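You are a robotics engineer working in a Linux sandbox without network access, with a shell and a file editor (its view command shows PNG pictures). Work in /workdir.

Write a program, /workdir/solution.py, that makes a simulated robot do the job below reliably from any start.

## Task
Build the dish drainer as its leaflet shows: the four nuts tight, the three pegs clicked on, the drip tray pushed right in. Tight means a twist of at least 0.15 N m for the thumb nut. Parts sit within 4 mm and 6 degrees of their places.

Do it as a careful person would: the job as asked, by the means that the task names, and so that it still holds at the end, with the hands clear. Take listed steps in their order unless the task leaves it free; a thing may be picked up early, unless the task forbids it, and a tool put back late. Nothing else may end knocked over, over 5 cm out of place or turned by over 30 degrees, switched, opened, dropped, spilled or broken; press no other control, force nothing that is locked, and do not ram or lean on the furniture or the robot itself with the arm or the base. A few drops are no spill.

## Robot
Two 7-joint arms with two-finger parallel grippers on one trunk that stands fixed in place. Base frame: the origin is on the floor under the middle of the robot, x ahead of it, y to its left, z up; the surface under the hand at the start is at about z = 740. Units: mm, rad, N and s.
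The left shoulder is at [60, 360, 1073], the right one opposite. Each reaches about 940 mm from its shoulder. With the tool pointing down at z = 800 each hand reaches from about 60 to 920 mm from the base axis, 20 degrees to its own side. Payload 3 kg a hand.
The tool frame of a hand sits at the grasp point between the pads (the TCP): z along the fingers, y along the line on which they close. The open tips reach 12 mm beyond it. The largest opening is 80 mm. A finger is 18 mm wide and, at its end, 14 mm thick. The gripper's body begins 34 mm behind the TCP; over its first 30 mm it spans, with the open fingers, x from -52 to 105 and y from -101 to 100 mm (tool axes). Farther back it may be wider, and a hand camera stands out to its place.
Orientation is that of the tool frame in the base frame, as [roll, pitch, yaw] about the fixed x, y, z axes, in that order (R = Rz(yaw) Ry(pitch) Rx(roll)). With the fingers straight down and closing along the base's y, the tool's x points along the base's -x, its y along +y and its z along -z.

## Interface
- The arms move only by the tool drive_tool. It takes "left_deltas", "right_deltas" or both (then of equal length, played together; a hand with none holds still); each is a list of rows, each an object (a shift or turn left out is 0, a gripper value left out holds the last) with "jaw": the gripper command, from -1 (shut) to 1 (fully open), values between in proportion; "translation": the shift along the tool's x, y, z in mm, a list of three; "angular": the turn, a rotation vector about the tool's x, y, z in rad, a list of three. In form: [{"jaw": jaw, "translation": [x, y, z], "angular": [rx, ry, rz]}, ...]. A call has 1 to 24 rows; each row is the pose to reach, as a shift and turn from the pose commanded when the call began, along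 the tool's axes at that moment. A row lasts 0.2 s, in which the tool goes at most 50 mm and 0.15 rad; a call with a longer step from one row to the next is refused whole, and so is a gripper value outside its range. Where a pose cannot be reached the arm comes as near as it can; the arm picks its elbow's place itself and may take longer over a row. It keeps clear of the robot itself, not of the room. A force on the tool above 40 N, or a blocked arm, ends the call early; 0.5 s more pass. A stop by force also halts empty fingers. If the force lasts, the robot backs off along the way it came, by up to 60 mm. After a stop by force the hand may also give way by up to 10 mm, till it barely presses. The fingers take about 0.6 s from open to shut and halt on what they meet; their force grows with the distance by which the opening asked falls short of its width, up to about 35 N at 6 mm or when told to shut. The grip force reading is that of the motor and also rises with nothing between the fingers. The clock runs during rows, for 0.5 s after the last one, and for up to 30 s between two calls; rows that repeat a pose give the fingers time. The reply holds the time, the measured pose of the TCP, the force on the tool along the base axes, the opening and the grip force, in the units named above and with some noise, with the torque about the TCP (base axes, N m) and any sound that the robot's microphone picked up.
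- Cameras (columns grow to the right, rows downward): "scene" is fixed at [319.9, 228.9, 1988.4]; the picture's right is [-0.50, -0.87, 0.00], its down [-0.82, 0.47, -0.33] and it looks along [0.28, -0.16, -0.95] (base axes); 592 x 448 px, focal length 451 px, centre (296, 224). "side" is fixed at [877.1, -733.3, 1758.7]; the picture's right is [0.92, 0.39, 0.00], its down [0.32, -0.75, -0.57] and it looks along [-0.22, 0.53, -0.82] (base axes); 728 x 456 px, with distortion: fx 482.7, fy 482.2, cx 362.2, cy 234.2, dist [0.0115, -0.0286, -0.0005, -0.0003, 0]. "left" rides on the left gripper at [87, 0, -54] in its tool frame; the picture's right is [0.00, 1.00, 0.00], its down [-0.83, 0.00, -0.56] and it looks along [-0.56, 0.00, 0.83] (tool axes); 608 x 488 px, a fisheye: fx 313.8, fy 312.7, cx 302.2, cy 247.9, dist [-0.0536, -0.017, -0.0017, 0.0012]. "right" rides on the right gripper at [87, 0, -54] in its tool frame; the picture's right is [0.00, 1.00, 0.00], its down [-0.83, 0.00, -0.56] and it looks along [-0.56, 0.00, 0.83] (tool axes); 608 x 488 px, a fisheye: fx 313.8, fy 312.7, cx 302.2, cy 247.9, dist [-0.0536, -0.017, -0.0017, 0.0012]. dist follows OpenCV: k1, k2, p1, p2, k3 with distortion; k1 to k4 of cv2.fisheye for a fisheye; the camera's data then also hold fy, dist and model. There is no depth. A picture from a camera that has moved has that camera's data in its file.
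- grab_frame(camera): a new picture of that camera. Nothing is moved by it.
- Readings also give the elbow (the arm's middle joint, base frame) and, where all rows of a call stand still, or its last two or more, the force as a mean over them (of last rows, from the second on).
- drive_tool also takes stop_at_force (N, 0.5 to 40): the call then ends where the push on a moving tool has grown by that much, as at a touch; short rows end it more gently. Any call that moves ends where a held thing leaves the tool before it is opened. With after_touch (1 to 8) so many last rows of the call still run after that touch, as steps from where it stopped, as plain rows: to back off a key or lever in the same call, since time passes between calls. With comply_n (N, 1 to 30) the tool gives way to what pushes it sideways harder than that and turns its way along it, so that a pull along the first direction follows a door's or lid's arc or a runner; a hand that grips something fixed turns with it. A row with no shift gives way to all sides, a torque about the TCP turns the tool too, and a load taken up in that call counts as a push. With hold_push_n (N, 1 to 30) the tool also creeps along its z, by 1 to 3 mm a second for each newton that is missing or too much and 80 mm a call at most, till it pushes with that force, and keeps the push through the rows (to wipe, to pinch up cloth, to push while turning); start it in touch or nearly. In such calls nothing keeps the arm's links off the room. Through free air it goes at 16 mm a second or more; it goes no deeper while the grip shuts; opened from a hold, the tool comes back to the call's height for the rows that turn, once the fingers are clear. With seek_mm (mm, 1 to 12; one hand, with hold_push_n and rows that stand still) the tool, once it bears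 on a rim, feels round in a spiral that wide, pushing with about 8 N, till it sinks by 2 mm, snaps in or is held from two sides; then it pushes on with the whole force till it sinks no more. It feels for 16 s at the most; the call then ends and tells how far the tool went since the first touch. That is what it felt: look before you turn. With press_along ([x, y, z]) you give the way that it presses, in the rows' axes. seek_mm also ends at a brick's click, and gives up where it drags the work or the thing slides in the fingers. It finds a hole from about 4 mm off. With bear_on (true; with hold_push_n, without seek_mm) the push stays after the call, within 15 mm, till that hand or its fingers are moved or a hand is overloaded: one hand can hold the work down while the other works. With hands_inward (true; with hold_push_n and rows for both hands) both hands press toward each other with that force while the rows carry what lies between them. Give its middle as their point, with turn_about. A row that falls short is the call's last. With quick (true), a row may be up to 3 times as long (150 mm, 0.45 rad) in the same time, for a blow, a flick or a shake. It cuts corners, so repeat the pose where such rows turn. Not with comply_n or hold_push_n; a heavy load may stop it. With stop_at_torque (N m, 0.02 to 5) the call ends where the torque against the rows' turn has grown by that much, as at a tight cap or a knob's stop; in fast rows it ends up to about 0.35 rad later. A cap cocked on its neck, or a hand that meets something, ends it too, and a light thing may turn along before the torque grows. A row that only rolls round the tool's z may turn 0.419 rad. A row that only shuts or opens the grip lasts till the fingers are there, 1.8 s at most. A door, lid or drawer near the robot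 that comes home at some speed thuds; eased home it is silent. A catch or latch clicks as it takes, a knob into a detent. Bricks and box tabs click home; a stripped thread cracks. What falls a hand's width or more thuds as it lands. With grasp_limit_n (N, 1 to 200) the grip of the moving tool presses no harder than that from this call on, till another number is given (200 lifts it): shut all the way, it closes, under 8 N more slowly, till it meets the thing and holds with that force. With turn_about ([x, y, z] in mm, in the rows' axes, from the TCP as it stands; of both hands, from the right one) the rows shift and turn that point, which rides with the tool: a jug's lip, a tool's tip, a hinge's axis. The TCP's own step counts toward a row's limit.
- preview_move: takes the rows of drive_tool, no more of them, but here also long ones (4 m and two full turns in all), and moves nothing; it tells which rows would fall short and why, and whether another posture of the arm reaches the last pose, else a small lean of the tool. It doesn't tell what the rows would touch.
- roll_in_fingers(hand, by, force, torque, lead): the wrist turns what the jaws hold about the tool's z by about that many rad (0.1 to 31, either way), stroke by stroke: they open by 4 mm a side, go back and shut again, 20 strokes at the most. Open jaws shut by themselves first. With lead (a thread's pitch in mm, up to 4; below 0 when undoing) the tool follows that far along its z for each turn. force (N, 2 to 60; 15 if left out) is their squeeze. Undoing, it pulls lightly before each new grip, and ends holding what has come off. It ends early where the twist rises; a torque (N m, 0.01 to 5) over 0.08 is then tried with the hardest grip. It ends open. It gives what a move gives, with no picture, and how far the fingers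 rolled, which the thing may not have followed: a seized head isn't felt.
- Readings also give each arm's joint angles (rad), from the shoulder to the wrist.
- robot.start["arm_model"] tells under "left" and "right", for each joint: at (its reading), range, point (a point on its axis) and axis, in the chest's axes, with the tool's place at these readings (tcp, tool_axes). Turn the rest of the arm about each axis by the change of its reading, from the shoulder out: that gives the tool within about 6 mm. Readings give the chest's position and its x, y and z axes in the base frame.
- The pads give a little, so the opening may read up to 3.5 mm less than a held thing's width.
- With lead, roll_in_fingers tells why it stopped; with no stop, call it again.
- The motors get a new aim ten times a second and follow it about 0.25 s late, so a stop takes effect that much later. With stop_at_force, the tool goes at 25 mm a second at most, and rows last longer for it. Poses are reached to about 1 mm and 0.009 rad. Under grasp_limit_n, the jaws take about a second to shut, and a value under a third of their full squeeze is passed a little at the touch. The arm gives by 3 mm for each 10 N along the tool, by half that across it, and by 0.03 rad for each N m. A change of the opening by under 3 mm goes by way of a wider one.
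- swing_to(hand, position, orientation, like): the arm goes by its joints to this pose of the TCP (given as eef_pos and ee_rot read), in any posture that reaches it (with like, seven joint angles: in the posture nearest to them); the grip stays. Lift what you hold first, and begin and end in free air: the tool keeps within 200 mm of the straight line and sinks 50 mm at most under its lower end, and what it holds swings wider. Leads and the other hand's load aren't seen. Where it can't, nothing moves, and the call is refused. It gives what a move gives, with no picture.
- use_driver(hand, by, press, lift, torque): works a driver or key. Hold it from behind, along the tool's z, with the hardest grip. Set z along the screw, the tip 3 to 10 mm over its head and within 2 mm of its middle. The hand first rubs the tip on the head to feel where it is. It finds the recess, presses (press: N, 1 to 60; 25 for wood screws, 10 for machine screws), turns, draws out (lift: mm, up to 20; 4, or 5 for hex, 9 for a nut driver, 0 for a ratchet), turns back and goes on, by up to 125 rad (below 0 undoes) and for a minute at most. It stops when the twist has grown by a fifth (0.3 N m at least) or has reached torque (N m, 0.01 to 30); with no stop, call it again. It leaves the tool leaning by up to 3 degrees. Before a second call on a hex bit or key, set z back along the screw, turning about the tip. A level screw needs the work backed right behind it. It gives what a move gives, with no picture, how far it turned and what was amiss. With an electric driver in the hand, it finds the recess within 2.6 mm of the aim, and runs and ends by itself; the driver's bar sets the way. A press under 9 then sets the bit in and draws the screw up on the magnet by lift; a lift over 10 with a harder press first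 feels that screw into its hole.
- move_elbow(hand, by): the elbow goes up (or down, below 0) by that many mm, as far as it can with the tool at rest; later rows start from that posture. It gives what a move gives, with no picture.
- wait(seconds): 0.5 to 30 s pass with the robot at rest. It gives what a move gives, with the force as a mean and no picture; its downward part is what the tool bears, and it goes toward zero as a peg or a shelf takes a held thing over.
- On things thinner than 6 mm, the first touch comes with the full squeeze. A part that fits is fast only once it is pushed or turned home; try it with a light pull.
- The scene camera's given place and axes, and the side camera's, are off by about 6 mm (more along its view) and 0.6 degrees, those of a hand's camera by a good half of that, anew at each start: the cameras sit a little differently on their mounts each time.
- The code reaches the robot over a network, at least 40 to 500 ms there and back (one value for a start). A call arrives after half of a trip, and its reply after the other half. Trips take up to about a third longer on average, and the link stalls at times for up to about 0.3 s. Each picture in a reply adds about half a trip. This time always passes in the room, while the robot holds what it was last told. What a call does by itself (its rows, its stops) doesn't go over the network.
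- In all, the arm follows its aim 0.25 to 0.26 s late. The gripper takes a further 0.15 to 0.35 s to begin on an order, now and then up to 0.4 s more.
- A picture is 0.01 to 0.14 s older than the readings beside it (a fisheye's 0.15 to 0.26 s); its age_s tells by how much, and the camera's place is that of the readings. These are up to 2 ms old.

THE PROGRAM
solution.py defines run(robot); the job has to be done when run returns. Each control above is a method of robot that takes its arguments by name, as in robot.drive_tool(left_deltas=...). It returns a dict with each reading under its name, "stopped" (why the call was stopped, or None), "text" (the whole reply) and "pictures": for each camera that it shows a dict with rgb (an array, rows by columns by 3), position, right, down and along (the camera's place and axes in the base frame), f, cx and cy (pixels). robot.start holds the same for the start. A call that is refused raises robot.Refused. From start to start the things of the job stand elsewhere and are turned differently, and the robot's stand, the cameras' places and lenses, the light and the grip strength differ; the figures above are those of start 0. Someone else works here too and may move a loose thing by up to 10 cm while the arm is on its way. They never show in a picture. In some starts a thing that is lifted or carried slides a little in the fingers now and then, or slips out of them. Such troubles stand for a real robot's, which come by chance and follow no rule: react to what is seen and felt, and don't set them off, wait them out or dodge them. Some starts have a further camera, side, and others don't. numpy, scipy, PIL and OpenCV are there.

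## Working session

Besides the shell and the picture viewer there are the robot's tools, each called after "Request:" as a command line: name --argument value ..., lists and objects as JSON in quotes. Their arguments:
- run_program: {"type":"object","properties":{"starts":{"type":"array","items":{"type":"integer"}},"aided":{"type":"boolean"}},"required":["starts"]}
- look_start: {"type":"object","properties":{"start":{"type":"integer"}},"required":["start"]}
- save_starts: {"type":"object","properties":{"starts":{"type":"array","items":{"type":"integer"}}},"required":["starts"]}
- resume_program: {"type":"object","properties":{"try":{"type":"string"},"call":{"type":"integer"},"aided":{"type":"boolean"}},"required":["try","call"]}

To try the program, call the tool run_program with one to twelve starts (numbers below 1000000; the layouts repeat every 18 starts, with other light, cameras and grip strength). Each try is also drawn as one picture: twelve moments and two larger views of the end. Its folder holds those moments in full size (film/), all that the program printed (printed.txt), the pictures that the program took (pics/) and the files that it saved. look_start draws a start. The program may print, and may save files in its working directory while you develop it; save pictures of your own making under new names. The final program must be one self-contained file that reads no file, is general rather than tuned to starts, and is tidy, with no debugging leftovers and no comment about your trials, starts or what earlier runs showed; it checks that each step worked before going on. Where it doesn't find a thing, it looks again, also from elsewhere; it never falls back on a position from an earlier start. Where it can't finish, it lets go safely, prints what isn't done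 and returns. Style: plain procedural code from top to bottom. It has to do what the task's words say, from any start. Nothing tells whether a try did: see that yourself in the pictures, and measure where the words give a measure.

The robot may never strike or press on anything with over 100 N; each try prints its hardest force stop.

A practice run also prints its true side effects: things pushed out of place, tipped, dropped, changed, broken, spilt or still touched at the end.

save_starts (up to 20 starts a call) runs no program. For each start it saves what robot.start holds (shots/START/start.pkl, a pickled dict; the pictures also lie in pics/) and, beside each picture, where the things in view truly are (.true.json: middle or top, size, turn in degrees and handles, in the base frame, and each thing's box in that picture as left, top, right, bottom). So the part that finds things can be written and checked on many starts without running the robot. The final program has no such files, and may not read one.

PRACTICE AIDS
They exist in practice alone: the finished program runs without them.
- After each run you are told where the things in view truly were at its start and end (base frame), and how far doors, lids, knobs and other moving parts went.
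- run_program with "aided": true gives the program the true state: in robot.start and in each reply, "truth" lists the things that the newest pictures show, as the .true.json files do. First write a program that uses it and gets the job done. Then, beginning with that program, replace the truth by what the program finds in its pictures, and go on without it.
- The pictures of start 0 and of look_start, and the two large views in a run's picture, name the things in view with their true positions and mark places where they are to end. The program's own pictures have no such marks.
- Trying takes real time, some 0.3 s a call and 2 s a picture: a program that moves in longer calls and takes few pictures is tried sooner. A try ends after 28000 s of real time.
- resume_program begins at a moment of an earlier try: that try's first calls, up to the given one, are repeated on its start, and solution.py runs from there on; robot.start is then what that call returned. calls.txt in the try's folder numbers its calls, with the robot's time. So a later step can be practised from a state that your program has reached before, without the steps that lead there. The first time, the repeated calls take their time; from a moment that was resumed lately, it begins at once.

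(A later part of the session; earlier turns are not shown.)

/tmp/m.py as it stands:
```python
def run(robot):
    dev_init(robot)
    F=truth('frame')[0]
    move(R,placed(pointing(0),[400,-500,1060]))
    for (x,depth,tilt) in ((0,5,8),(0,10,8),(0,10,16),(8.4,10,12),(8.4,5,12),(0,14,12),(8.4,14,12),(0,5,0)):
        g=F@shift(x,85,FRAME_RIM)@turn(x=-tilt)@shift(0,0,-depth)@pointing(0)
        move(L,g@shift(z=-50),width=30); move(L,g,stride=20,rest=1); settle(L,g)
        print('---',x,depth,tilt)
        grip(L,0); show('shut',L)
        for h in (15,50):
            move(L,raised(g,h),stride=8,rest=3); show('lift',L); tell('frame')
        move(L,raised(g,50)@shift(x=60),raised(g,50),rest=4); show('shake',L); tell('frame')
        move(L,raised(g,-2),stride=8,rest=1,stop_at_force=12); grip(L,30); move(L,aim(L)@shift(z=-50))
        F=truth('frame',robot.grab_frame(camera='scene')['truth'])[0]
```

```bash
cd /workdir && ls && cat mk.sh && wc -l src/*.py tools/*.py
```

```text
mk.sh
pics
runs
shots
solution.py
src
start0
tools
view
#!/bin/bash
cat src/[a-y]_*.py src/z_dev.py ${1:-/tmp/m.py} > solution.py; python3 -c "import solution"
   56 src/0_base0.py
   88 src/a_head.py
   76 src/b_shapes.py
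  193 src/c_see.py
   87 src/d_move.py
   77 src/fit.py
   34 src/z_dev.py
   40 tools/ba.py
   54 tools/geo.py
   16 tools/mont.py
   49 tools/shape.py
   13 tools/snaps.py
  783 total
```

```bash
cd /workdir && cat src/a_head.py src/b_shapes.py
```

```text
"""Builds the dish drainer in the order of its leaflet: frame, tray, cup, posts, basket, nuts, pegs.

Poses are 4 x 4 matrices in the base frame (mm).  Every part is found by fitting its outline to
the pictures of the hand cameras, and is looked at again before it is gripped, in the fingers, and
in its place.
"""
import cv2
import numpy as np
from scipy.spatial.transform import Rotation

S = {}  # what is known in this run: readings, camera corrections, the poses of the things


class Trouble(Exception):
    """A step that could not be done."""


# ---------------------------------------------------------------- geometry

def unit(v):
    return np.asarray(v, float) / np.linalg.norm(v)


def shift(x=0.0, y=0.0, z=0.0):
    T = np.eye(4)
    T[:3, 3] = x, y, z
    return T


def turn(x=0.0, y=0.0, z=0.0):
    """The turn by this rotation vector, in degrees."""
    T = np.eye(4)
    T[:3, :3] = Rotation.from_rotvec([x, y, z], degrees=True).as_matrix()
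    return T


def inv(T):
    return np.linalg.inv(T)


def apply(T, points):
    return np.asarray(points, float) @ T[:3, :3].T + T[:3, 3]


def spot(T):
    return T[:3, 3].copy()


def placed(T, point):
    """The orientation of T at another point."""
    T = T.copy()
    T[:3, 3] = point
    return T


def raised(T, height):
    return shift(z=height) @ T


def rotvec(T):
    return Rotation.from_matrix(T[:3, :3]).as_rotvec()


def heading(T):
    return np.degrees(np.arctan2(T[1, 0] - T[0, 1], T[0, 0] + T[1, 1]))


def lean(T):
    return np.degrees(np.arccos(np.clip(T[2, 2], -1, 1)))


def wrap(angle, period=360):
    return (angle + period / 2) % period - period / 2


def apart(A, B):
    """How far two poses are from each other, in mm and degrees."""
    return np.linalg.norm(spot(A) - spot(B)), np.degrees(np.linalg.norm(rotvec(inv(A) @ B)))


def between(A, B, share):
    return placed(A @ turn(*np.degrees(rotvec(inv(A) @ B)) * share), spot(A) + (spot(B) - spot(A)) * share)


def pointing(yaw, pitch=0.0, roll=0.0):
    """A tool orientation: down, its camera behind it as seen along yaw, its tip pitched forward."""
    return turn(z=yaw) @ turn(y=-pitch) @ turn(x=roll) @ np.diag([-1.0, 1.0, -1.0, 1.0])


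# ---------------------------------------------------------------- the parts, as lists of convex pieces
# The drainer's axes: x toward the cup holder, y from the front (tray handle, pegs) to the back.

def rod(a, b, radius, end_radius=None):
    a, b = np.array(a, float), np.array(b, float)
    sides = 8 if radius < 2.8 else 24
    w = unit(b - a)
    u = unit(np.cross(w, [0, 0, 1] if abs(w[2]) < 0.9 else [0, 1, 0]))
    angle = np.arange(sides)[:, None] * 2 * np.pi / sides
    ring = (np.cos(angle) * u + np.sin(angle) * np.cross(w, u)) * 2 / (1 + np.cos(np.pi / sides))
    return np.vstack([a + radius * ring, b + (end_radius or radius) * ring])


def wire(points, radius):
    return [rod(a, b, radius) for a, b in zip(points, points[1:])]


def lathe(*profile):
    """The convex body through these (radius, height) pairs."""
    return np.vstack([rod((0, 0, z0), (0, 0, z1), r0, r1) for (r0, z0), (r1, z1) in zip(profile, profile[1:])])


def block(x0, x1, y0, y1, z0, z1):
    return np.array([[x, y, z] for x in (x0, x1) for y in (y0, y1) for z in (z0, z1)], float)


def rounded(half_x, half_y, z):
    return np.array([[sx * (half_x - 8 + 8 * np.cos(a)), sy * (half_y - 8 + 8 * np.sin(a)), z]
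                     for sx in (-1, 1) for sy in (-1, 1) for a in np.linspace(0, np.pi / 2, 5)])


def wire_basket(rim):
    pieces = []
    for s in (-1, 1):
        pieces += [rod((-130, s * 85, rim), (130, s * 85, rim), 2.5), rod((s * 140, -75, rim), (s * 140, 75, rim), 2.5)]
        pieces += wire([(-140, s * 40, rim), (-118, s * 40, rim - 28), (118, s * 40, rim - 28), (140, s * 40, rim)], 1.2)
    for x in np.linspace(-118, 118, 15):
        pieces += wire([(x, -85, rim), (x, -81.2, rim - 28), (x, -76, rim - 31), (x, 76, rim - 31),
                        (x, 81.2, rim - 28), (x, 85, rim)], 1.2)
    return pieces


def frame_pieces():
    pieces = [rod((x, y, 0), (x, y, LEG_TOP), 12) for x, y in CORNERS] + wire_basket(FRAME_RIM)
    pieces += wire([(140, -47, FRAME_RIM), (206.5, -47, FRAME_RIM), (206.5, 47, FRAME_RIM), (140, 47, FRAME_RIM)], 2.25)
    for s in (-1, 1):
        pieces += wire([(140, s * 25, FRAME_RIM), (140, s * 25, 14.5), (206.5, s * 25, 14.5), (206.5, s * 25, FRAME_RIM)], 1.8)
        pieces.append(block(s * 122.5, s * 127, -75, 75, 4, 15))
    return pieces + [block(-130, 130, 86.4, 90.8, 4, 15)]


def basket_pieces():
    pieces = [rod((x, y, BASKET_RIM - 3), (x, y, BASKET_RIM + 3), 11.6) for x, y in CORNERS] + wire_basket(BASKET_RIM)
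    for x, y in PINS:
        pieces += [block(x - 7.5, x + 7.5, -112.8, -84, 30.1, TAB_TOP), rod((x, y, TAB_TOP), (x, y, PIN_TOP), 3)]
    return pieces


CORNERS = [(-140, 85), (140, 85), (-140, -85), (140, -85)]
PINS = [(-75, -105.3), (0, -105.3), (75, -105.3)]
LEG_TOP, FRAME_RIM, SOCKET_FLOOR = 72.0, 65.7, 27.0
BASKET_RIM, TAB_TOP, PIN_TOP = 32.4, 34.2, 52.0
SHOULDER, STUD_TOP = 150.0, 167.0

SHAPES = {
    'frame': frame_pieces(),
    'basket': basket_pieces(),
    'tray': [np.vstack([rounded(121, 85, 15), rounded(121, 85, 0)]), block(-25, 25, -116.8, -110.8, 0, 23),
             block(-25, 25, -111, -80, 0, 3)],
    'cup': [np.vstack([rounded(28.5, 42.5, 100), rounded(26, 40.5, 0)])],
    'post': [block(-6, 6, -6, 6, 0, SHOULDER), rod((0, 0, SHOULDER), (0, 0, STUD_TOP), 2.9)],
    'nut': [lathe((12.8, 0), (12.8, 16), (10.4, 18.6))],
    'peg': [lathe((11, 0), (11, 20), (7, 30.5)), lathe((7, 30.5), (6, 58), (3.4, 62))],
}
```

```bash
cd /workdir && cat src/c_see.py src/d_move.py src/z_dev.py; cat /tmp/m.py
```

```text
# ---------------------------------------------------------------- cameras

def eye(pic):
    """Where the camera is, and its axes as rows, with the correction found for its mount."""
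    fix = S['mount'][pic['hand']]
    return pic['position'] + fix[:3] @ pic['axes'], cv2.Rodrigues(-fix[3:])[0] @ pic['axes']


def lens(pic, q):
    """The pixels of points given in the camera's axes."""
    r = np.hypot(q[..., 0], q[..., 1]) + 1e-9
    theta = np.minimum(np.arctan2(r, q[..., 2]), 1.45)
    scale = theta * np.polyval([*pic['dist'][::-1], 1], theta * theta) / r
    return np.stack([q[..., 0] * scale * pic['f'] + pic['cx'], q[..., 1] * scale * pic['fy'] + pic['cy']], -1)


def project(pic, points):
    centre, axes = eye(pic)
    return lens(pic, (points - centre) @ axes.T)


def sight(pic, pixel, height):
    """Where the ray through a pixel meets the level plane at this height."""
    centre, axes = eye(pic)
    x, y = (pixel[0] - pic['cx']) / pic['f'], (pixel[1] - pic['cy']) / pic['fy']
    bent = theta = np.hypot(x, y) + 1e-9
    for _ in range(10):
        theta = bent / np.polyval([*pic['dist'][::-1], 1], theta * theta)
    ray = np.array([x / bent * np.sin(theta), y / bent * np.sin(theta), np.cos(theta)]) @ axes
    return centre + ray * (height - centre[2]) / min(ray[2], -0.05)


def sample(image, pixels):
    flat = np.asarray(pixels, np.float32).reshape(-1, 2)
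    grid = np.vstack([flat, np.zeros((1000 - len(flat) % 1000, 2), np.float32)]).reshape(-1, 1000, 2)
    values = cv2.remap(image, grid, None, cv2.INTER_LINEAR)
    return values.reshape(-1, *image.shape[2:])[:len(flat)].reshape(*pixels.shape[:-1], *image.shape[2:])


def outline(pic, pieces, T, gap=3.0):
    """Points along the silhouette of each piece (in the part's axes), their pixels and outward
    normals, the piece that each belongs to, and the mask of all pieces."""
    own = np.vstack(pieces)
    rays = apply(T, own) - eye(pic)[0]
    rays /= np.linalg.norm(rays, axis=1)[:, None]
    starts = np.cumsum([0] + [len(piece) for piece in pieces])
    middle = np.add.reduceat(rays, starts[:-1])
    middle /= np.linalg.norm(middle, axis=1)[:, None]
    across = np.cross(middle, [0.6, 0.8, 0.001])
    across /= np.linalg.norm(across, axis=1)[:, None]
    owner = np.repeat(np.arange(len(pieces)), np.diff(starts))
    depth = np.maximum((rays * middle[owner]).sum(1), 0.02)
    flat = np.stack([(rays * axis[owner]).sum(1) / depth for axis in (across, np.cross(middle, across))], 1)
    flat = (flat * 1000).astype(np.float32)
    hulls = [cv2.convexHull(flat[a:b], returnPoints=False)[:, 0] + a for a, b in zip(starts, starts[1:])]
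    first = np.concatenate(hulls)
    second = np.concatenate([np.append(hull[1:], hull[0]) for hull in hulls])
    length = np.linalg.norm(rays[first] - rays[second], axis=1) * pic['f']
    count = np.maximum(1, np.round(length / gap)).astype(int)
    edge = np.repeat(np.arange(len(first)), count)
    nth = np.arange(len(edge)) - np.repeat(np.cumsum(count) - count, count)
    step = ((own[second] - own[first]) / count[:, None])[edge]
    points = own[first[edge]] + (nth[:, None] + 0.5) * step
    pixels, corners = project(pic, apply(T, points)), project(pic, apply(T, points - step / 2))
    along = (pixels - corners) / (np.linalg.norm(pixels - corners, axis=1)[:, None] + 1e-12)
    piece = owner[first[edge]]
    mask = np.zeros(pic['rgb'].shape[:2], np.uint8)
    for polygon in np.split(np.round(corners * 16).astype(np.int32), np.flatnonzero(np.diff(piece)) + 1):
        cv2.fillPoly(mask, [polygon], 255, cv2.LINE_8, 4)
    return {'point': points, 'pixel': pixels, 'normal': np.stack([along[:, 1], -along[:, 0]], 1),
            'piece': piece, 'weight': (length / count / gap)[edge]}, mask


def finger_pieces(width):
    pieces = []
    for s in (-1, 1):
        y = width / 2
        pieces += [block(-9, 9, s * y, s * (y + 15), -7, 12.5),
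                   np.vstack([block(-9, 9, s * (y + 8), s * (y + 15), -7, -6), block(-11, 11, s * (y + 12), s * (y + 27), -36, -21)])]
    return pieces


def picture(hand):
    """A picture of this hand's camera, with the tool's pose and the part of it that shows the room."""
    return prepared(hand, S['robot'].grab_frame(camera=hand)['pictures'][hand], S['reading'])


def prepared(hand, pic, reading):
    u, _, vt = np.linalg.svd(np.array([pic['right'], pic['down'], pic['along']], float))
    pic = dict(pic, hand=hand, axes=u @ vt, tool=tool(hand, reading), width=reading[hand + '_gripper_width'])
    smooth = cv2.GaussianBlur(pic['rgb'].astype(np.float32), (0, 0), 0.6)
    red, green, blue = cv2.split(smooth)
    light = smooth.max(2)
    level = max(np.percentile(light[60:-110, 100:-100], 80), 30)
    pic['dark'] = 1 - light / level
    pic['teal'] = ((green + blue) / 2 - red) / level
    pic['blue'] = np.log((blue + 5) / (red + 5))
    free = np.zeros(light.shape, np.uint8)
    cv2.circle(free, (round(pic['cx']), round(pic['cy'])), round(0.98 * pic['f']), 255, -1)
    free[outline(pic, finger_pieces(pic['width']) + [block(-20, 20, -102, 102, -45, -33)], pic['tool'], 8)[1] > 0] = 0
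    free[round(pic['cy'] + 0.66 * pic['f']):] = 0
    margin = 2 if hand in S['calibrated'] else 16
    pic['free'] = cv2.erode(free, np.ones((2 * margin + 1,) * 2, np.uint8), borderValue=0)
    return pic


# ---------------------------------------------------------------- fitting a part's outline to pictures

COLOUR = {'frame': ('dark', 0.05), 'basket': ('dark', 0.05), 'nut': ('dark', 0.05), 'cup': ('teal', 0.03),
          'peg': ('teal', 0.03), 'tray': ('blue', 0.02), 'post': ('blue', 0.02)}
ON_TABLE, LEVEL, ANY_WAY = (0, 1, 5), (0, 1, 2, 5), (0, 1, 2, 3, 4, 5)


def edges(image, pixels, normals, reach):
    """How far along each normal the nearest strong fall of the image lies, and how steep it is."""
    offsets = np.arange(-reach - 1, reach + 1.01, 0.5)
    line = pixels[:, None] + offsets[None, :, None] * normals[:, None]
    side = (normals[:, ::-1] * [-1, 1])[:, None]
    profile = sum(sample(image, line + s * side) for s in (-1, 0, 1)) / 3
    fall = profile[:, :-2] - profile[:, 2:]
    inner = fall[:, 1:-1]
    score = inner * (inner >= fall[:, :-2]) * (inner > fall[:, 2:]) * np.exp(-0.8 * (offsets[2:-2] / reach) ** 2)
    best, row = score.argmax(1), np.arange(len(pixels))
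    a, b, c = fall[row, best], fall[row, best + 1], fall[row, best + 2]
    vertex = np.clip(0.25 * (a - c) / np.minimum(a - 2 * b + c, -1e-6), -0.25, 0.25)
    return offsets[best + 2] + vertex, b * (score.max(1) > 0)


def matches(pic, kind, T, reach, pieces=None):
    """The visible outline points of a part, with the edge that each finds in the picture."""
    line, mask = outline(pic, SHAPES[kind], T)
    clear = sample(pic['free'], line['pixel']) > 250
    for gap in (2.0, 3.5):
        clear &= sample(mask, line['pixel'] + gap * line['normal']) < 30
    if pieces is not None:
        clear &= np.isin(line['piece'], pieces)
    line = {key: value[clear] for key, value in line.items()}
    colour, least = COLOUR[kind]
    offset, steep = edges(pic[colour], line['pixel'], line['normal'], reach) if clear.any() else (np.zeros(0),) * 2
    return dict(line, offset=offset, found=steep > least)


def agreement(pics, kind, T, pieces=None):
    """The share of a part's visible outline that the pictures show in that very place."""
    lines = [matches(pic, kind, T, 2.5, pieces) for pic in pics]
    good = sum(line['weight'] @ (line['found'] & (np.abs(line['offset']) < 1.3)) for line in lines)
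    return good / max(sum(line['weight'].sum() for line in lines), 12)


def fit(pics, kind, T, free=ANY_WAY, reaches=(4, 2.5, 2), pieces=None, mounts=(), stiffness=0.0):
    """Moves a part along and about the free base axes until its outline lies on the pictures' edges.
    The camera mounts of the hands named are corrected with it."""
    T = T.copy()
    middle = np.vstack(SHAPES[kind]).mean(0)
    size = 7 + 6 * len(mounts)
    active = list(free) + list(range(6, size))
    moved = np.zeros(size)
    for reach in reaches:
        pivot = apply(T, middle)
        rows, errors, weights = [], [], []
        for pic in pics:
            line = matches(pic, kind, T, reach, pieces)
            line = {key: value[line['found']] for key, value in line.items()}
            centre, axes = eye(pic)
            world = apply(T, line['point'])
            q = (world - centre) @ axes.T
            slope = np.stack([((lens(pic, q + 0.01 * e) - line['pixel']) * line['normal']).sum(1) * 100 for e in np.eye(3)], 1)
            row = np.zeros((len(q), size))
            row[:, :3], row[:, 3:6], row[:, 6] = slope @ axes, np.cross(world - pivot, slope @ axes), 1
            if pic['hand'] in mounts:
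                k = 7 + 6 * mounts.index(pic['hand'])
                row[:, k:k + 3], row[:, k + 3:k + 6] = -slope, -np.cross(q, slope)
            rows.append(row[:, active])
            errors.append(line['offset'])
            weights.append(line['weight'])
        J, error, weight = np.vstack(rows), np.concatenate(errors), np.concatenate(weights)
        if len(error) < 10:
            break
        damping = np.array([0.01] * 3 + [10] * 3 + [5] + ([0.1] * 3 + [2e4] * 3) * len(mounts))[active]
        spring = stiffness * np.array([1] * 3 + [2500] * 3 + [0] * (size - 6))[active]
        x = np.zeros(len(active))
        for scale in reach * np.array([1, 0.6, 0.4, 0.3, 0.25, 0.25]):
            w = weight / (1 + ((error - J @ x) / scale) ** 2)
            x = np.linalg.solve(J.T @ (w[:, None] * J) + np.diag(damping + spring), J.T @ (w * error) - spring * moved[active])
        step = np.zeros(size)
        step[active] = x
        moved += step
        T = shift(*pivot + step[:3]) @ turn(*np.degrees(step[3:6])) @ shift(*-pivot) @ T
        for k, hand in enumerate(mounts):
            S['mount'][hand] = S['mount'][hand] + step[7 + 6 * k:13 + 6 * k]
    return T


# ---------------------------------------------------------------- moving the hands

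CAMERA = np.array([86.5, 0.0, -53.7])
GAZE = np.array([-0.562, 0.0, 0.827])


def tool(hand, reading=None):
    reading = reading or S['reading']
    T = shift(*reading[hand + '_eef_pos'])
    T[:3, :3] = Rotation.from_euler('xyz', reading[hand + '_ee_rot']).as_matrix()
    return T


def force(hand):
    return np.array(S['reading'].get(hand + '_mean force') or S['reading'][hand + '_wrist_force'])


def opening(hand):
    return S['reading'][hand + '_gripper_width']


def aim(hand):
    """The pose last commanded, unless the arm has ended up elsewhere."""
    far, angle = apart(S['aim'][hand], tool(hand))
    return S['aim'][hand] if far < 1.8 and angle < 0.8 else tool(hand)


def call(name, **arguments):
    S['reading'] = getattr(S['robot'], name)(**arguments)
    return S['reading']


def drive(hand, poses, width=None, start=None, **options):
    """One call of drive_tool through these poses.  Tells why it stopped, or None."""
    start = aim(hand) if start is None else start
    rows = [{'translation': spot(inv(start) @ T).tolist(), 'angular': rotvec(inv(start) @ T).tolist()} for T in poses]
    if width is not None:
        rows = [dict(row, jaw=float(np.clip(width / 40 - 1, -1, 1))) for row in rows]
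    stopped = call('drive_tool', **{hand + '_deltas': rows}, **options)['stopped']
    S['aim'][hand] = tool(hand) if stopped or 'hold_push_n' in options or 'comply_n' in options else poses[-1]
    return stopped


def line_to(start, goal, stride, swing):
    """Rows from one pose to another that speed up and slow down gently."""
    far, angle = apart(start, goal)
    count = int(max(far / stride, angle / swing)) + 1
    speed = np.array([0.25, 0.6] + [1.0] * (count - 1) + [0.6, 0.25]) if count > 1 else np.ones(1)
    return [between(start, goal, share) for share in np.cumsum(speed) / speed.sum()]


def move(hand, *goals, stride=45.0, swing=8.0, width=None, rest=0, **options):
    """Goes in straight lines through the goals.  Tells why it stopped, or None."""
    start = aim(hand)
    poses = [T for a, b in zip((start,) + goals, goals) for T in line_to(a, b, stride, swing)] + [goals[-1]] * rest
    for k in range(0, len(poses), 24):
        stopped = drive(hand, poses[k:k + 24], width, start if k == 0 else poses[k - 1], **options)
        if stopped:
            return stopped
    return None


def settle(hand, goal, point=(0, 0, 0), within=0.6, tries=4):
    """Corrects the arm until this point of the tool is where the goal puts it."""
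    for attempt in range(tries):
        now = tool(hand)
        miss = apply(goal, point) - apply(now, point)
        if apart(now, goal)[1] > 0.8 and attempt < 2:
            target = goal @ inv(now) @ aim(hand)
        elif np.linalg.norm(miss * [1, 1, 0.5]) > within:
            target = shift(*miss * (0.7 if np.linalg.norm(miss) < 1.5 else 1)) @ aim(hand)
        else:
            return
        move(hand, target, stride=10, swing=3, rest=2)


def grip(hand, width, **options):
    drive(hand, [aim(hand)] * 3, width, **options)
    return opening(hand)


def looking(target, distance, yaw, pitch=0.0):
    """The tool pose from which its camera has the target in the middle of the picture."""
    T = pointing(yaw, pitch)
    return placed(T, np.asarray(target, float) - apply(T, CAMERA + distance * GAZE))


import pickle, time
np.set_printoptions(suppress=True, linewidth=200, precision=2)
L, R = 'left', 'right'
def dev_init(robot):
    S.update(robot=robot, reading=robot.start, mount={L: np.zeros(6), R: np.zeros(6)}, calibrated=set(), n=0)
    S['aim'] = {h: tool(h) for h in (L, R)}
ORIGIN = {'drainer frame': (-28.5, 0, -36), 'drainer drip tray': (0, 16, -12), 'upper basket': (0, 8.5, -26.3), 'drainer cutlery cup': (0, 0, -50),
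          'square post': (0, 0, -83.5), 'thumb nut': (0, 0, -9.4), 'glass peg': (0, 0, -31)}
def truth(name, T=None):
    out = []
    for t in T or S['robot'].start['truth']:
        if name in t['name'] and t['name'] in ORIGIN:
            P = shift(*t['centre']) @ turn(z=t['yaw']) @ shift(*ORIGIN[t['name']]); P[2, 3] = t['foot_top_z'][0]; out.append(P)
    return out
def tell(*names):
    for t in S['robot'].grab_frame(camera='scene').get('truth', []):
        if any(n in t['name'] for n in names): print('   T', t['name'], t['centre'], t['yaw'], t['tilt'], t['foot_top_z'])
def show(tag, h):
    r = S['reading']
    print(tag, r['time_s'], r[h + '_eef_pos'], r[h + '_ee_rot'], 'F', force(h), r[h + '_moment'], 'w', r[h + '_gripper_width'], r[h + '_finger_force'], r['stopped'] or '',
          [l for l in r['text'].split('\n') if not l.startswith(('left_', 'right_', 'chest', 'time', 'truth', 'left joints', 'right joints'))] or '')
def pp(T): return '%s yaw %.2f tilt %s' % (spot(T).round(2), heading(T), np.degrees(T[:2, 2]).round(2))
_picture = picture
def picture(hand, name=''):
    pic = _picture(hand); S['n'] += 1
    with open('snap_%03d_%s.pkl' % (S['n'], name or hand), 'wb') as f:
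        pickle.dump({'pic': {k: v for k, v in pic.items() if k not in ('dark', 'teal', 'blue', 'free')}, 'read': {k: v for k, v in S['reading'].items() if k not in ('pictures', 'truth')}, 'mount': dict(S['mount'])}, f)
    return pic
def state(*keys):
    print('STATE', {k: ({a: np.round(b, 5).tolist() for a, b in S[k].items()} if isinstance(S[k], dict) else np.round(S[k], 5).tolist()) for k in keys})
def restore(d):
    for k, v in d.items(): S[k] = {a: np.array(b) for a, b in v.items()} if isinstance(v, dict) else np.array(v)
    S['calibrated'] = {L, R}
def run(robot):
    dev_init(robot)
    F=truth('frame')[0]
    move(R,placed(pointing(0),[400,-500,1060]))
    for (x,depth,tilt) in ((0,5,8),(0,10,8),(0,10,16),(8.4,10,12),(8.4,5,12),(0,14,12),(8.4,14,12),(0,5,0)):
        g=F@shift(x,85,FRAME_RIM)@turn(x=-tilt)@shift(0,0,-depth)@pointing(0)
        move(L,g@shift(z=-50),width=30); move(L,g,stride=20,rest=1); settle(L,g)
        print('---',x,depth,tilt)
        grip(L,0); show('shut',L)
        for h in (15,50):
            move(L,raised(g,h),stride=8,rest=3); show('lift',L); tell('frame')
        move(L,raised(g,50)@shift(x=60),raised(g,50),rest=4); show('shake',L); tell('frame')
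        move(L,raised(g,-2),stride=8,rest=1,stop_at_force=12); grip(L,30); move(L,aim(L)@shift(z=-50))
        F=truth('frame',robot.grab_frame(camera='scene')['truth'])[0]
```

View /workdir/start0/pics/000_scene.png

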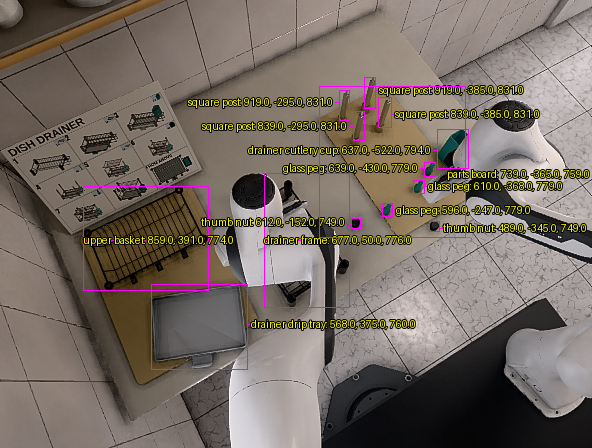

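```bash
cd /workdir && ls runs view shots/0 shots/0/* && cat runs/009_start12/printed.txt | cut -c1-220 && cat tools/snaps.py tools/mont.py tools/geo.py
```

```text
shots/0/start.pkl

runs:
002_start15
003_start15
004_start10
005_start28
006_start12
007_start12
008_start12
009_start12
009_start14

shots/0:
pics
start.pkl

shots/0/pics:
000_left.json
000_left.png
000_left.true.json
000_right.json
000_right.png
000_right.true.json
000_scene.json
000_scene.png
000_scene.true.json
000_side.json
000_side.png
000_side.true.json

view:
a.png
b.png
c.png
--- 0 5 8
shut 9.6 [507.0, 10.0, 799.1] [-3.002, 0.002, 2.759] F [-0.27 -0.69  0.07] [0.01, 0.01, 0.02] w 5.2 29.2  
lift 11.8 [507.7, 10.2, 816.3] [-3.002, 0.0, 2.756] F [-0.23  0.07 -8.69] [0.59, -0.22, -0.02] w 4.5 29.0  
   T drainer frame [504.0, -76.0, 786.0] -22.0 6 [740.0, 832.0]
lift 15.0 [507.0, 10.8, 851.2] [-3.006, -0.002, 2.756] F [ 0.29  0.17 -8.95] [0.68, -0.16, -0.02] w 7.0 28.9  
   T drainer frame [504.0, -72.0, 811.0] -22.0 13 [753.0, 869.0]
shake 18.7 [506.9, 11.3, 851.4] [-3.006, -0.002, 2.756] F [ 0.2  -0.17 -9.14] [0.67, -0.2, -0.01] w 7.2 29.3  
   T drainer frame [505.0, -71.0, 811.0] -22.0 14 [753.0, 869.0]
--- 0 10 8
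shut 31.8 [508.0, 10.1, 795.9] [-3.009, 0.0, 2.757] F [0.34 0.98 0.15] [0.11, -0.04, 0.02] w 3.0 29.1  
lift 34.3 [507.6, 11.0, 811.1] [-3.004, 0.002, 2.758] F [-0.28 -0.3  -8.22] [0.56, -0.06, 0.0] w 4.1 28.5  
   T drainer frame [503.0, -76.0, 784.0] -22.0 5 [740.0, 829.0]
lift 37.4 [507.7, 9.9, 846.1] [-3.0, -0.001, 2.758] F [-0.14  0.03 -9.38] [0.69, -0.21, 0.02] w 7.8 28.6  
   T drainer frame [505.0, -71.0, 804.0] -22.0 15 [742.0, 865.0]
shake 41.1 [507.5, 10.4, 846.4] [-3.0, -0.001, 2.758] F [ 0.09  0.31 -9.32] [0.67, -0.22, 0.0] w 7.9 28.9  
   T drainer frame [506.0, -71.0, 804.0] -22.0 16 [742.0, 866.0]
--- 0 10 16
shut 56.1 [508.2, 11.1, 795.6] [-2.88, 0.002, 2.758] F [0.87 1.49 0.08] [0.46, -0.19, 0.06] w 5.2 28.9  
lift 58.4 [506.8, 9.9, 810.8] [-2.85, -0.002, 2.756] F [-0.49 -0.1  -8.76] [0.57, -0.22, -0.03] w 7.0 29.3  
   T drainer frame [502.0, -77.0, 784.0] -22.0 5 [740.0, 829.0]
lift 61.5 [507.4, 9.5, 845.3] [-2.848, 0.0, 2.758] F [-0.3   0.4  -9.28] [0.71, -0.21, 0.0] w 8.8 29.0  
   T drainer frame [504.0, -76.0, 812.0] -22.0 9 [760.0, 863.0]
shake 65.2 [507.7, 10.0, 845.8] [-2.861, 0.002, 2.758] F [ 0.03  0.01 -9.36] [0.72, -0.22, -0.04] w 8.9 28.3  
   T drainer frame [504.0, -74.0, 811.0] -22.0 10 [758.0, 864.0]
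--- 8.4 10 12
shut 78.4 [514.1, 7.0, 796.2] [-2.946, -0.003, 2.756] F [0.54 1.98 0.14] [0.56, -0.12, 0.0] w 3.8 29.2  
lift 80.7 [514.4, 6.1, 811.1] [-2.92, 0.002, 2.754] F [-0.09  0.02 -8.71] [0.61, -0.13, -0.01] w 5.9 28.6  
   T drainer frame [503.0, -78.0, 784.0] -22.0 4 [740.0, 828.0]
lift 83.8 [514.4, 6.8, 845.3] [-2.916, 0.0, 2.754] F [ 0.11 -0.1  -9.56] [0.65, -0.27, 0.01] w 7.8 29.0  
   T drainer frame [504.0, -74.0, 809.0] -22.0 11 [755.0, 863.0]
shake 87.5 [514.0, 6.0, 844.6] [-2.932, 0.002, 2.763] F [ 0.15 -0.04 -9.23] [0.63, -0.26, 0.0] w 7.8 29.2  
   T drainer frame [504.0, -75.0, 807.0] -22.0 12 [751.0, 862.0]
--- 8.4 5 12
shut 101.4 [516.6, 6.3, 801.3] [-2.927, 0.002, 2.759] F [-0.14 -0.21  0.29] [0.03, 0.03, 0.13] w 6.0 28.8  
lift 103.7 [516.5, 6.5, 816.6] [-2.931, -0.002, 2.754] F [-0.22 -0.49 -8.06] [0.41, -0.31, 0.02] w 6.9 29.1  
   T drainer frame [504.0, -77.0, 784.0] -22.0 5 [740.0, 828.0]
lift 106.8 [515.8, 6.9, 852.7] [-2.927, -0.002, 2.754] F [-0.1   0.9  -7.32] [0.42, -0.17, 0.01] w 9.0 28.7  
   T drainer frame [506.0, -70.0, 801.0] -22.0 16 [740.0, 862.0]
shake 110.5 [516.3, 5.6, 849.9] [-2.93, 0.0, 2.756] F [-0.52  0.54 -6.73] [0.28, -0.14, -0.29] w 7.2 28.8  
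   T drainer frame [505.0, -73.0, 798.0] -23.0 14 [740.0, 856.0]
--- 0 14 12
shut 123.3 [509.5, 7.2, 791.7] [-2.953, -0.003, 2.761] F [0.58 0.45 0.1 ] [0.5, -0.14, 0.04] w 3.9 29.2  
lift 125.6 [508.4, 8.2, 807.1] [-2.915, 0.002, 2.756] F [ 0.2   0.13 -8.49] [0.62, -0.11, 0.03] w 5.9 29.4  
   T drainer frame [503.0, -78.0, 784.0] -22.0 5 [740.0, 829.0]
lift 128.7 [510.0, 6.3, 842.2] [-2.93, 0.004, 2.756] F [-0.01 -0.16 -8.97] [0.67, -0.21, 0.03] w 8.5 29.0  
   T drainer frame [506.0, -77.0, 807.0] -22.0 13 [750.0, 865.0]
shake 132.4 [510.4, 6.5, 842.3] [-2.932, 0.0, 2.756] F [ 0.13 -0.03 -9.37] [0.68, -0.23, 0.01] w 8.5 29.2  
   T drainer frame [506.0, -76.0, 807.0] -22.0 13 [749.0, 865.0]
--- 8.4 14 12
shut 146.3 [517.7, 2.5, 791.5] [-2.943, 0.002, 2.756] F [0.16 1.28 0.05] [0.46, -0.25, 0.0] w 4.0 29.1  
lift 148.5 [517.7, 1.3, 806.0] [-2.93, 0.0, 2.756] F [-0.34  0.17 -8.86] [0.48, -0.3, -0.08] w 5.5 29.7  
   T drainer frame [505.0, -82.0, 784.0] -22.0 5 [740.0, 827.0]
lift 151.7 [518.0, 1.7, 840.9] [-2.934, 0.0, 2.756] F [ 0.13  0.15 -9.07] [0.62, -0.25, 0.0] w 8.4 28.3  
   T drainer frame [507.0, -78.0, 806.0] -22.0 13 [749.0, 863.0]
shake 155.4 [518.0, 1.9, 841.3] [-2.931, 0.0, 2.754] F [ 0.34 -0.01 -9.36] [0.64, -0.27, -0.01] w 8.5 28.7  
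   T drainer frame [506.0, -78.0, 807.0] -22.0 13 [749.0, 864.0]
--- 0 5 0
shut 170.8 [509.0, 7.5, 800.0] [-3.127, 0.002, 2.761] F [-0.1   0.11  0.07] [-0.57, 0.2, -0.1] w 6.5 29.2  
lift 173.1 [509.6, 7.2, 813.8] [3.126, 0.0, 2.754] F [-0.87 -1.96 -6.11] [-0.01, -0.01, -0.08] w 5.6 29.3  
   T drainer frame [505.0, -80.0, 784.0] -22.0 5 [740.0, 827.0]
lift 176.2 [509.8, 8.3, 852.9] [3.136, -0.002, 2.763] F [ 0.05  0.11 -9.41] [0.61, -0.18, -0.01] w 5.9 28.8  
   T drainer frame [510.0, -71.0, 807.0] -22.0 18 [742.0, 871.0]
shake 179.9 [509.1, 8.1, 849.1] [-3.14, 0.002, 2.759] F [-0.09  0.08 -8.98] [0.61, -0.15, -0.02] w 5.9 29.3  
   T drainer frame [509.0, -72.0, 804.0] -22.0 18 [740.0, 868.0]
import glob,sys,pickle,os
import numpy as np
sys.path.insert(0,os.path.dirname(__file__))
from mont import mont
def load(run):
    out={}
    for f in sorted(glob.glob(f'{run}/snap_*.pkl')):
        out[os.path.basename(f)[5:-4]]=pickle.load(open(f,'rb'))
    return out
if __name__=='__main__':
    D=load(sys.argv[1]); keys=[k for k in D if any(a in k for a in sys.argv[4:])] if len(sys.argv)>4 else list(D)
    g=lambda im:(255*(im/255.)**0.75).astype(np.uint8)
    mont([g(D[k]['pic']['rgb'][::-1,::-1] if D[k]['pic'].get('model')=='fisheye' else D[k]['pic']['rgb']) for k in keys],os.environ.get('O','view/a.png'),int(sys.argv[2]),float(sys.argv[3]),labels=keys)
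import sys
from PIL import Image, ImageDraw
def mont(files,out,cols=3,scale=1.0,crop=None,labels=None):
    ims=[Image.open(f).convert('RGB') if isinstance(f,str) else Image.fromarray(f) for f in files]
    if crop: ims=[i.crop(crop) for i in ims]
    ims=[i.resize((int(i.width*scale),int(i.height*scale)),Image.LANCZOS) for i in ims]
    w=max(i.width for i in ims);h=max(i.height for i in ims)
    rows=(len(ims)+cols-1)//cols
    M=Image.new('RGB',(w*cols,h*rows))
    for k,i in enumerate(ims):
        M.paste(i,((k%cols)*w,(k//cols)*h))
        l=labels[k] if labels else (files[k][-32:] if isinstance(files[k],str) else str(k))
        ImageDraw.Draw(M).text(((k%cols)*w+3,(k//cols)*h+3),l,fill=(255,255,0))
    M.save(out)
if __name__=='__main__':
    mont(sys.argv[4:],sys.argv[1],int(sys.argv[2]),float(sys.argv[3]))
import numpy as np, cv2
from scipy.spatial.transform import Rotation as Rot
def Rz(a):
    c,s=np.cos(a),np.sin(a); return np.array([[c,-s,0],[s,c,0],[0,0,1.]])
def axes(pic):
    M=np.array([pic['right'],pic['down'],pic['along']],float)
    u,_,vt=np.linalg.svd(M); return u@vt
def cam(pic,corr=None):
    M=axes(pic); c=np.array(pic['position'],float)
    if corr is not None:
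        c=c+M.T@corr[:3]; M=Rot.from_rotvec(corr[3:6]).as_matrix().T@M
    return c,M
def project(pic,P,corr=None):
    c,M=cam(pic,corr)
    q=(np.asarray(P,float)-c)@M.T
    f=pic['f'];fy=pic.get('fy',f)
    if pic.get('model')=='fisheye':
        r=np.hypot(q[...,0],q[...,1])+1e-9; th=np.arctan2(r,q[...,2]); k=pic['dist']; t2=th*th
        td=th*(1+t2*(k[0]+t2*(k[1]+t2*(k[2]+t2*k[3]))))
        x=q[...,0]*td/r;y=q[...,1]*td/r
    else:
        x=q[...,0]/q[...,2];y=q[...,1]/q[...,2]
        if 'dist' in pic:
            k=pic['dist'];r2=x*x+y*y;g=1+r2*(k[0]+r2*(k[1]+r2*k[4]))
            x,y=x*g+2*k[2]*x*y+k[3]*(r2+2*x*x),y*g+k[2]*(r2+2*y*y)+2*k[3]*x*y
    return np.stack([x*f+pic['cx'],y*fy+pic['cy']],-1)
def rays(pic,uv,corr=None):
    c,M=cam(pic,corr); uv=np.asarray(uv,float)
    x=(uv[...,0]-pic['cx'])/pic['f'];y=(uv[...,1]-pic['cy'])/pic.get('fy',pic['f'])
    if pic.get('model')=='fisheye':
        td=np.hypot(x,y)+1e-9;th=td.copy();k=pic['dist']
        for _ in range(12):
            t2=th*th; th=td/(1+t2*(k[0]+t2*(k[1]+t2*(k[2]+t2*k[3]))))
        d=np.stack([x/td*np.sin(th),y/td*np.sin(th),np.cos(th)],-1)
    else:
        d=np.stack([x,y,np.ones_like(x)],-1); d/=np.linalg.norm(d,axis=-1,keepdims=True)
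    return c,d@M
def plane_view(pic,o,ex,ey,ur,vr,res,corr=None,grid=10,gamma=0.6):
    u=np.arange(ur[0],ur[1],res);v=np.arange(vr[1],vr[0],-res)
    U,V=np.meshgrid(u,v)
    P=np.array(o,float)+U[...,None]*np.array(ex,float)+V[...,None]*np.array(ey,float)
    uv=project(pic,P,corr).astype(np.float32)
    im=cv2.remap(pic['rgb'],uv[...,0],uv[...,1],cv2.INTER_CUBIC)
    im=(255*(im/255.)**gamma).astype(np.uint8).copy()
    if grid:
        for a in np.arange(np.ceil(ur[0]/grid)*grid,ur[1],grid):
            x=int(round((a-ur[0])/res)); cv2.line(im,(x,0),(x,6),(255,0,0),1); 
            if round(a/grid)%2==0: cv2.putText(im,'%d'%a,(x-10,26),0,0.36,(255,0,0),1)
            for b in np.arange(np.ceil(vr[0]/grid)*grid,vr[1],grid):
                y=int(round((vr[1]-b)/res)); im[max(y-1,0):y+1,max(x-1,0):x+1]=(255,0,0)
        for b in np.arange(np.ceil(vr[0]/grid)*grid,vr[1],grid):
            y=int(round((vr[1]-b)/res))
            if round(b/grid)%2==0: cv2.putText(im,'%d'%b,(2,y+4),0,0.36,(255,0,0),1)
    return im
```

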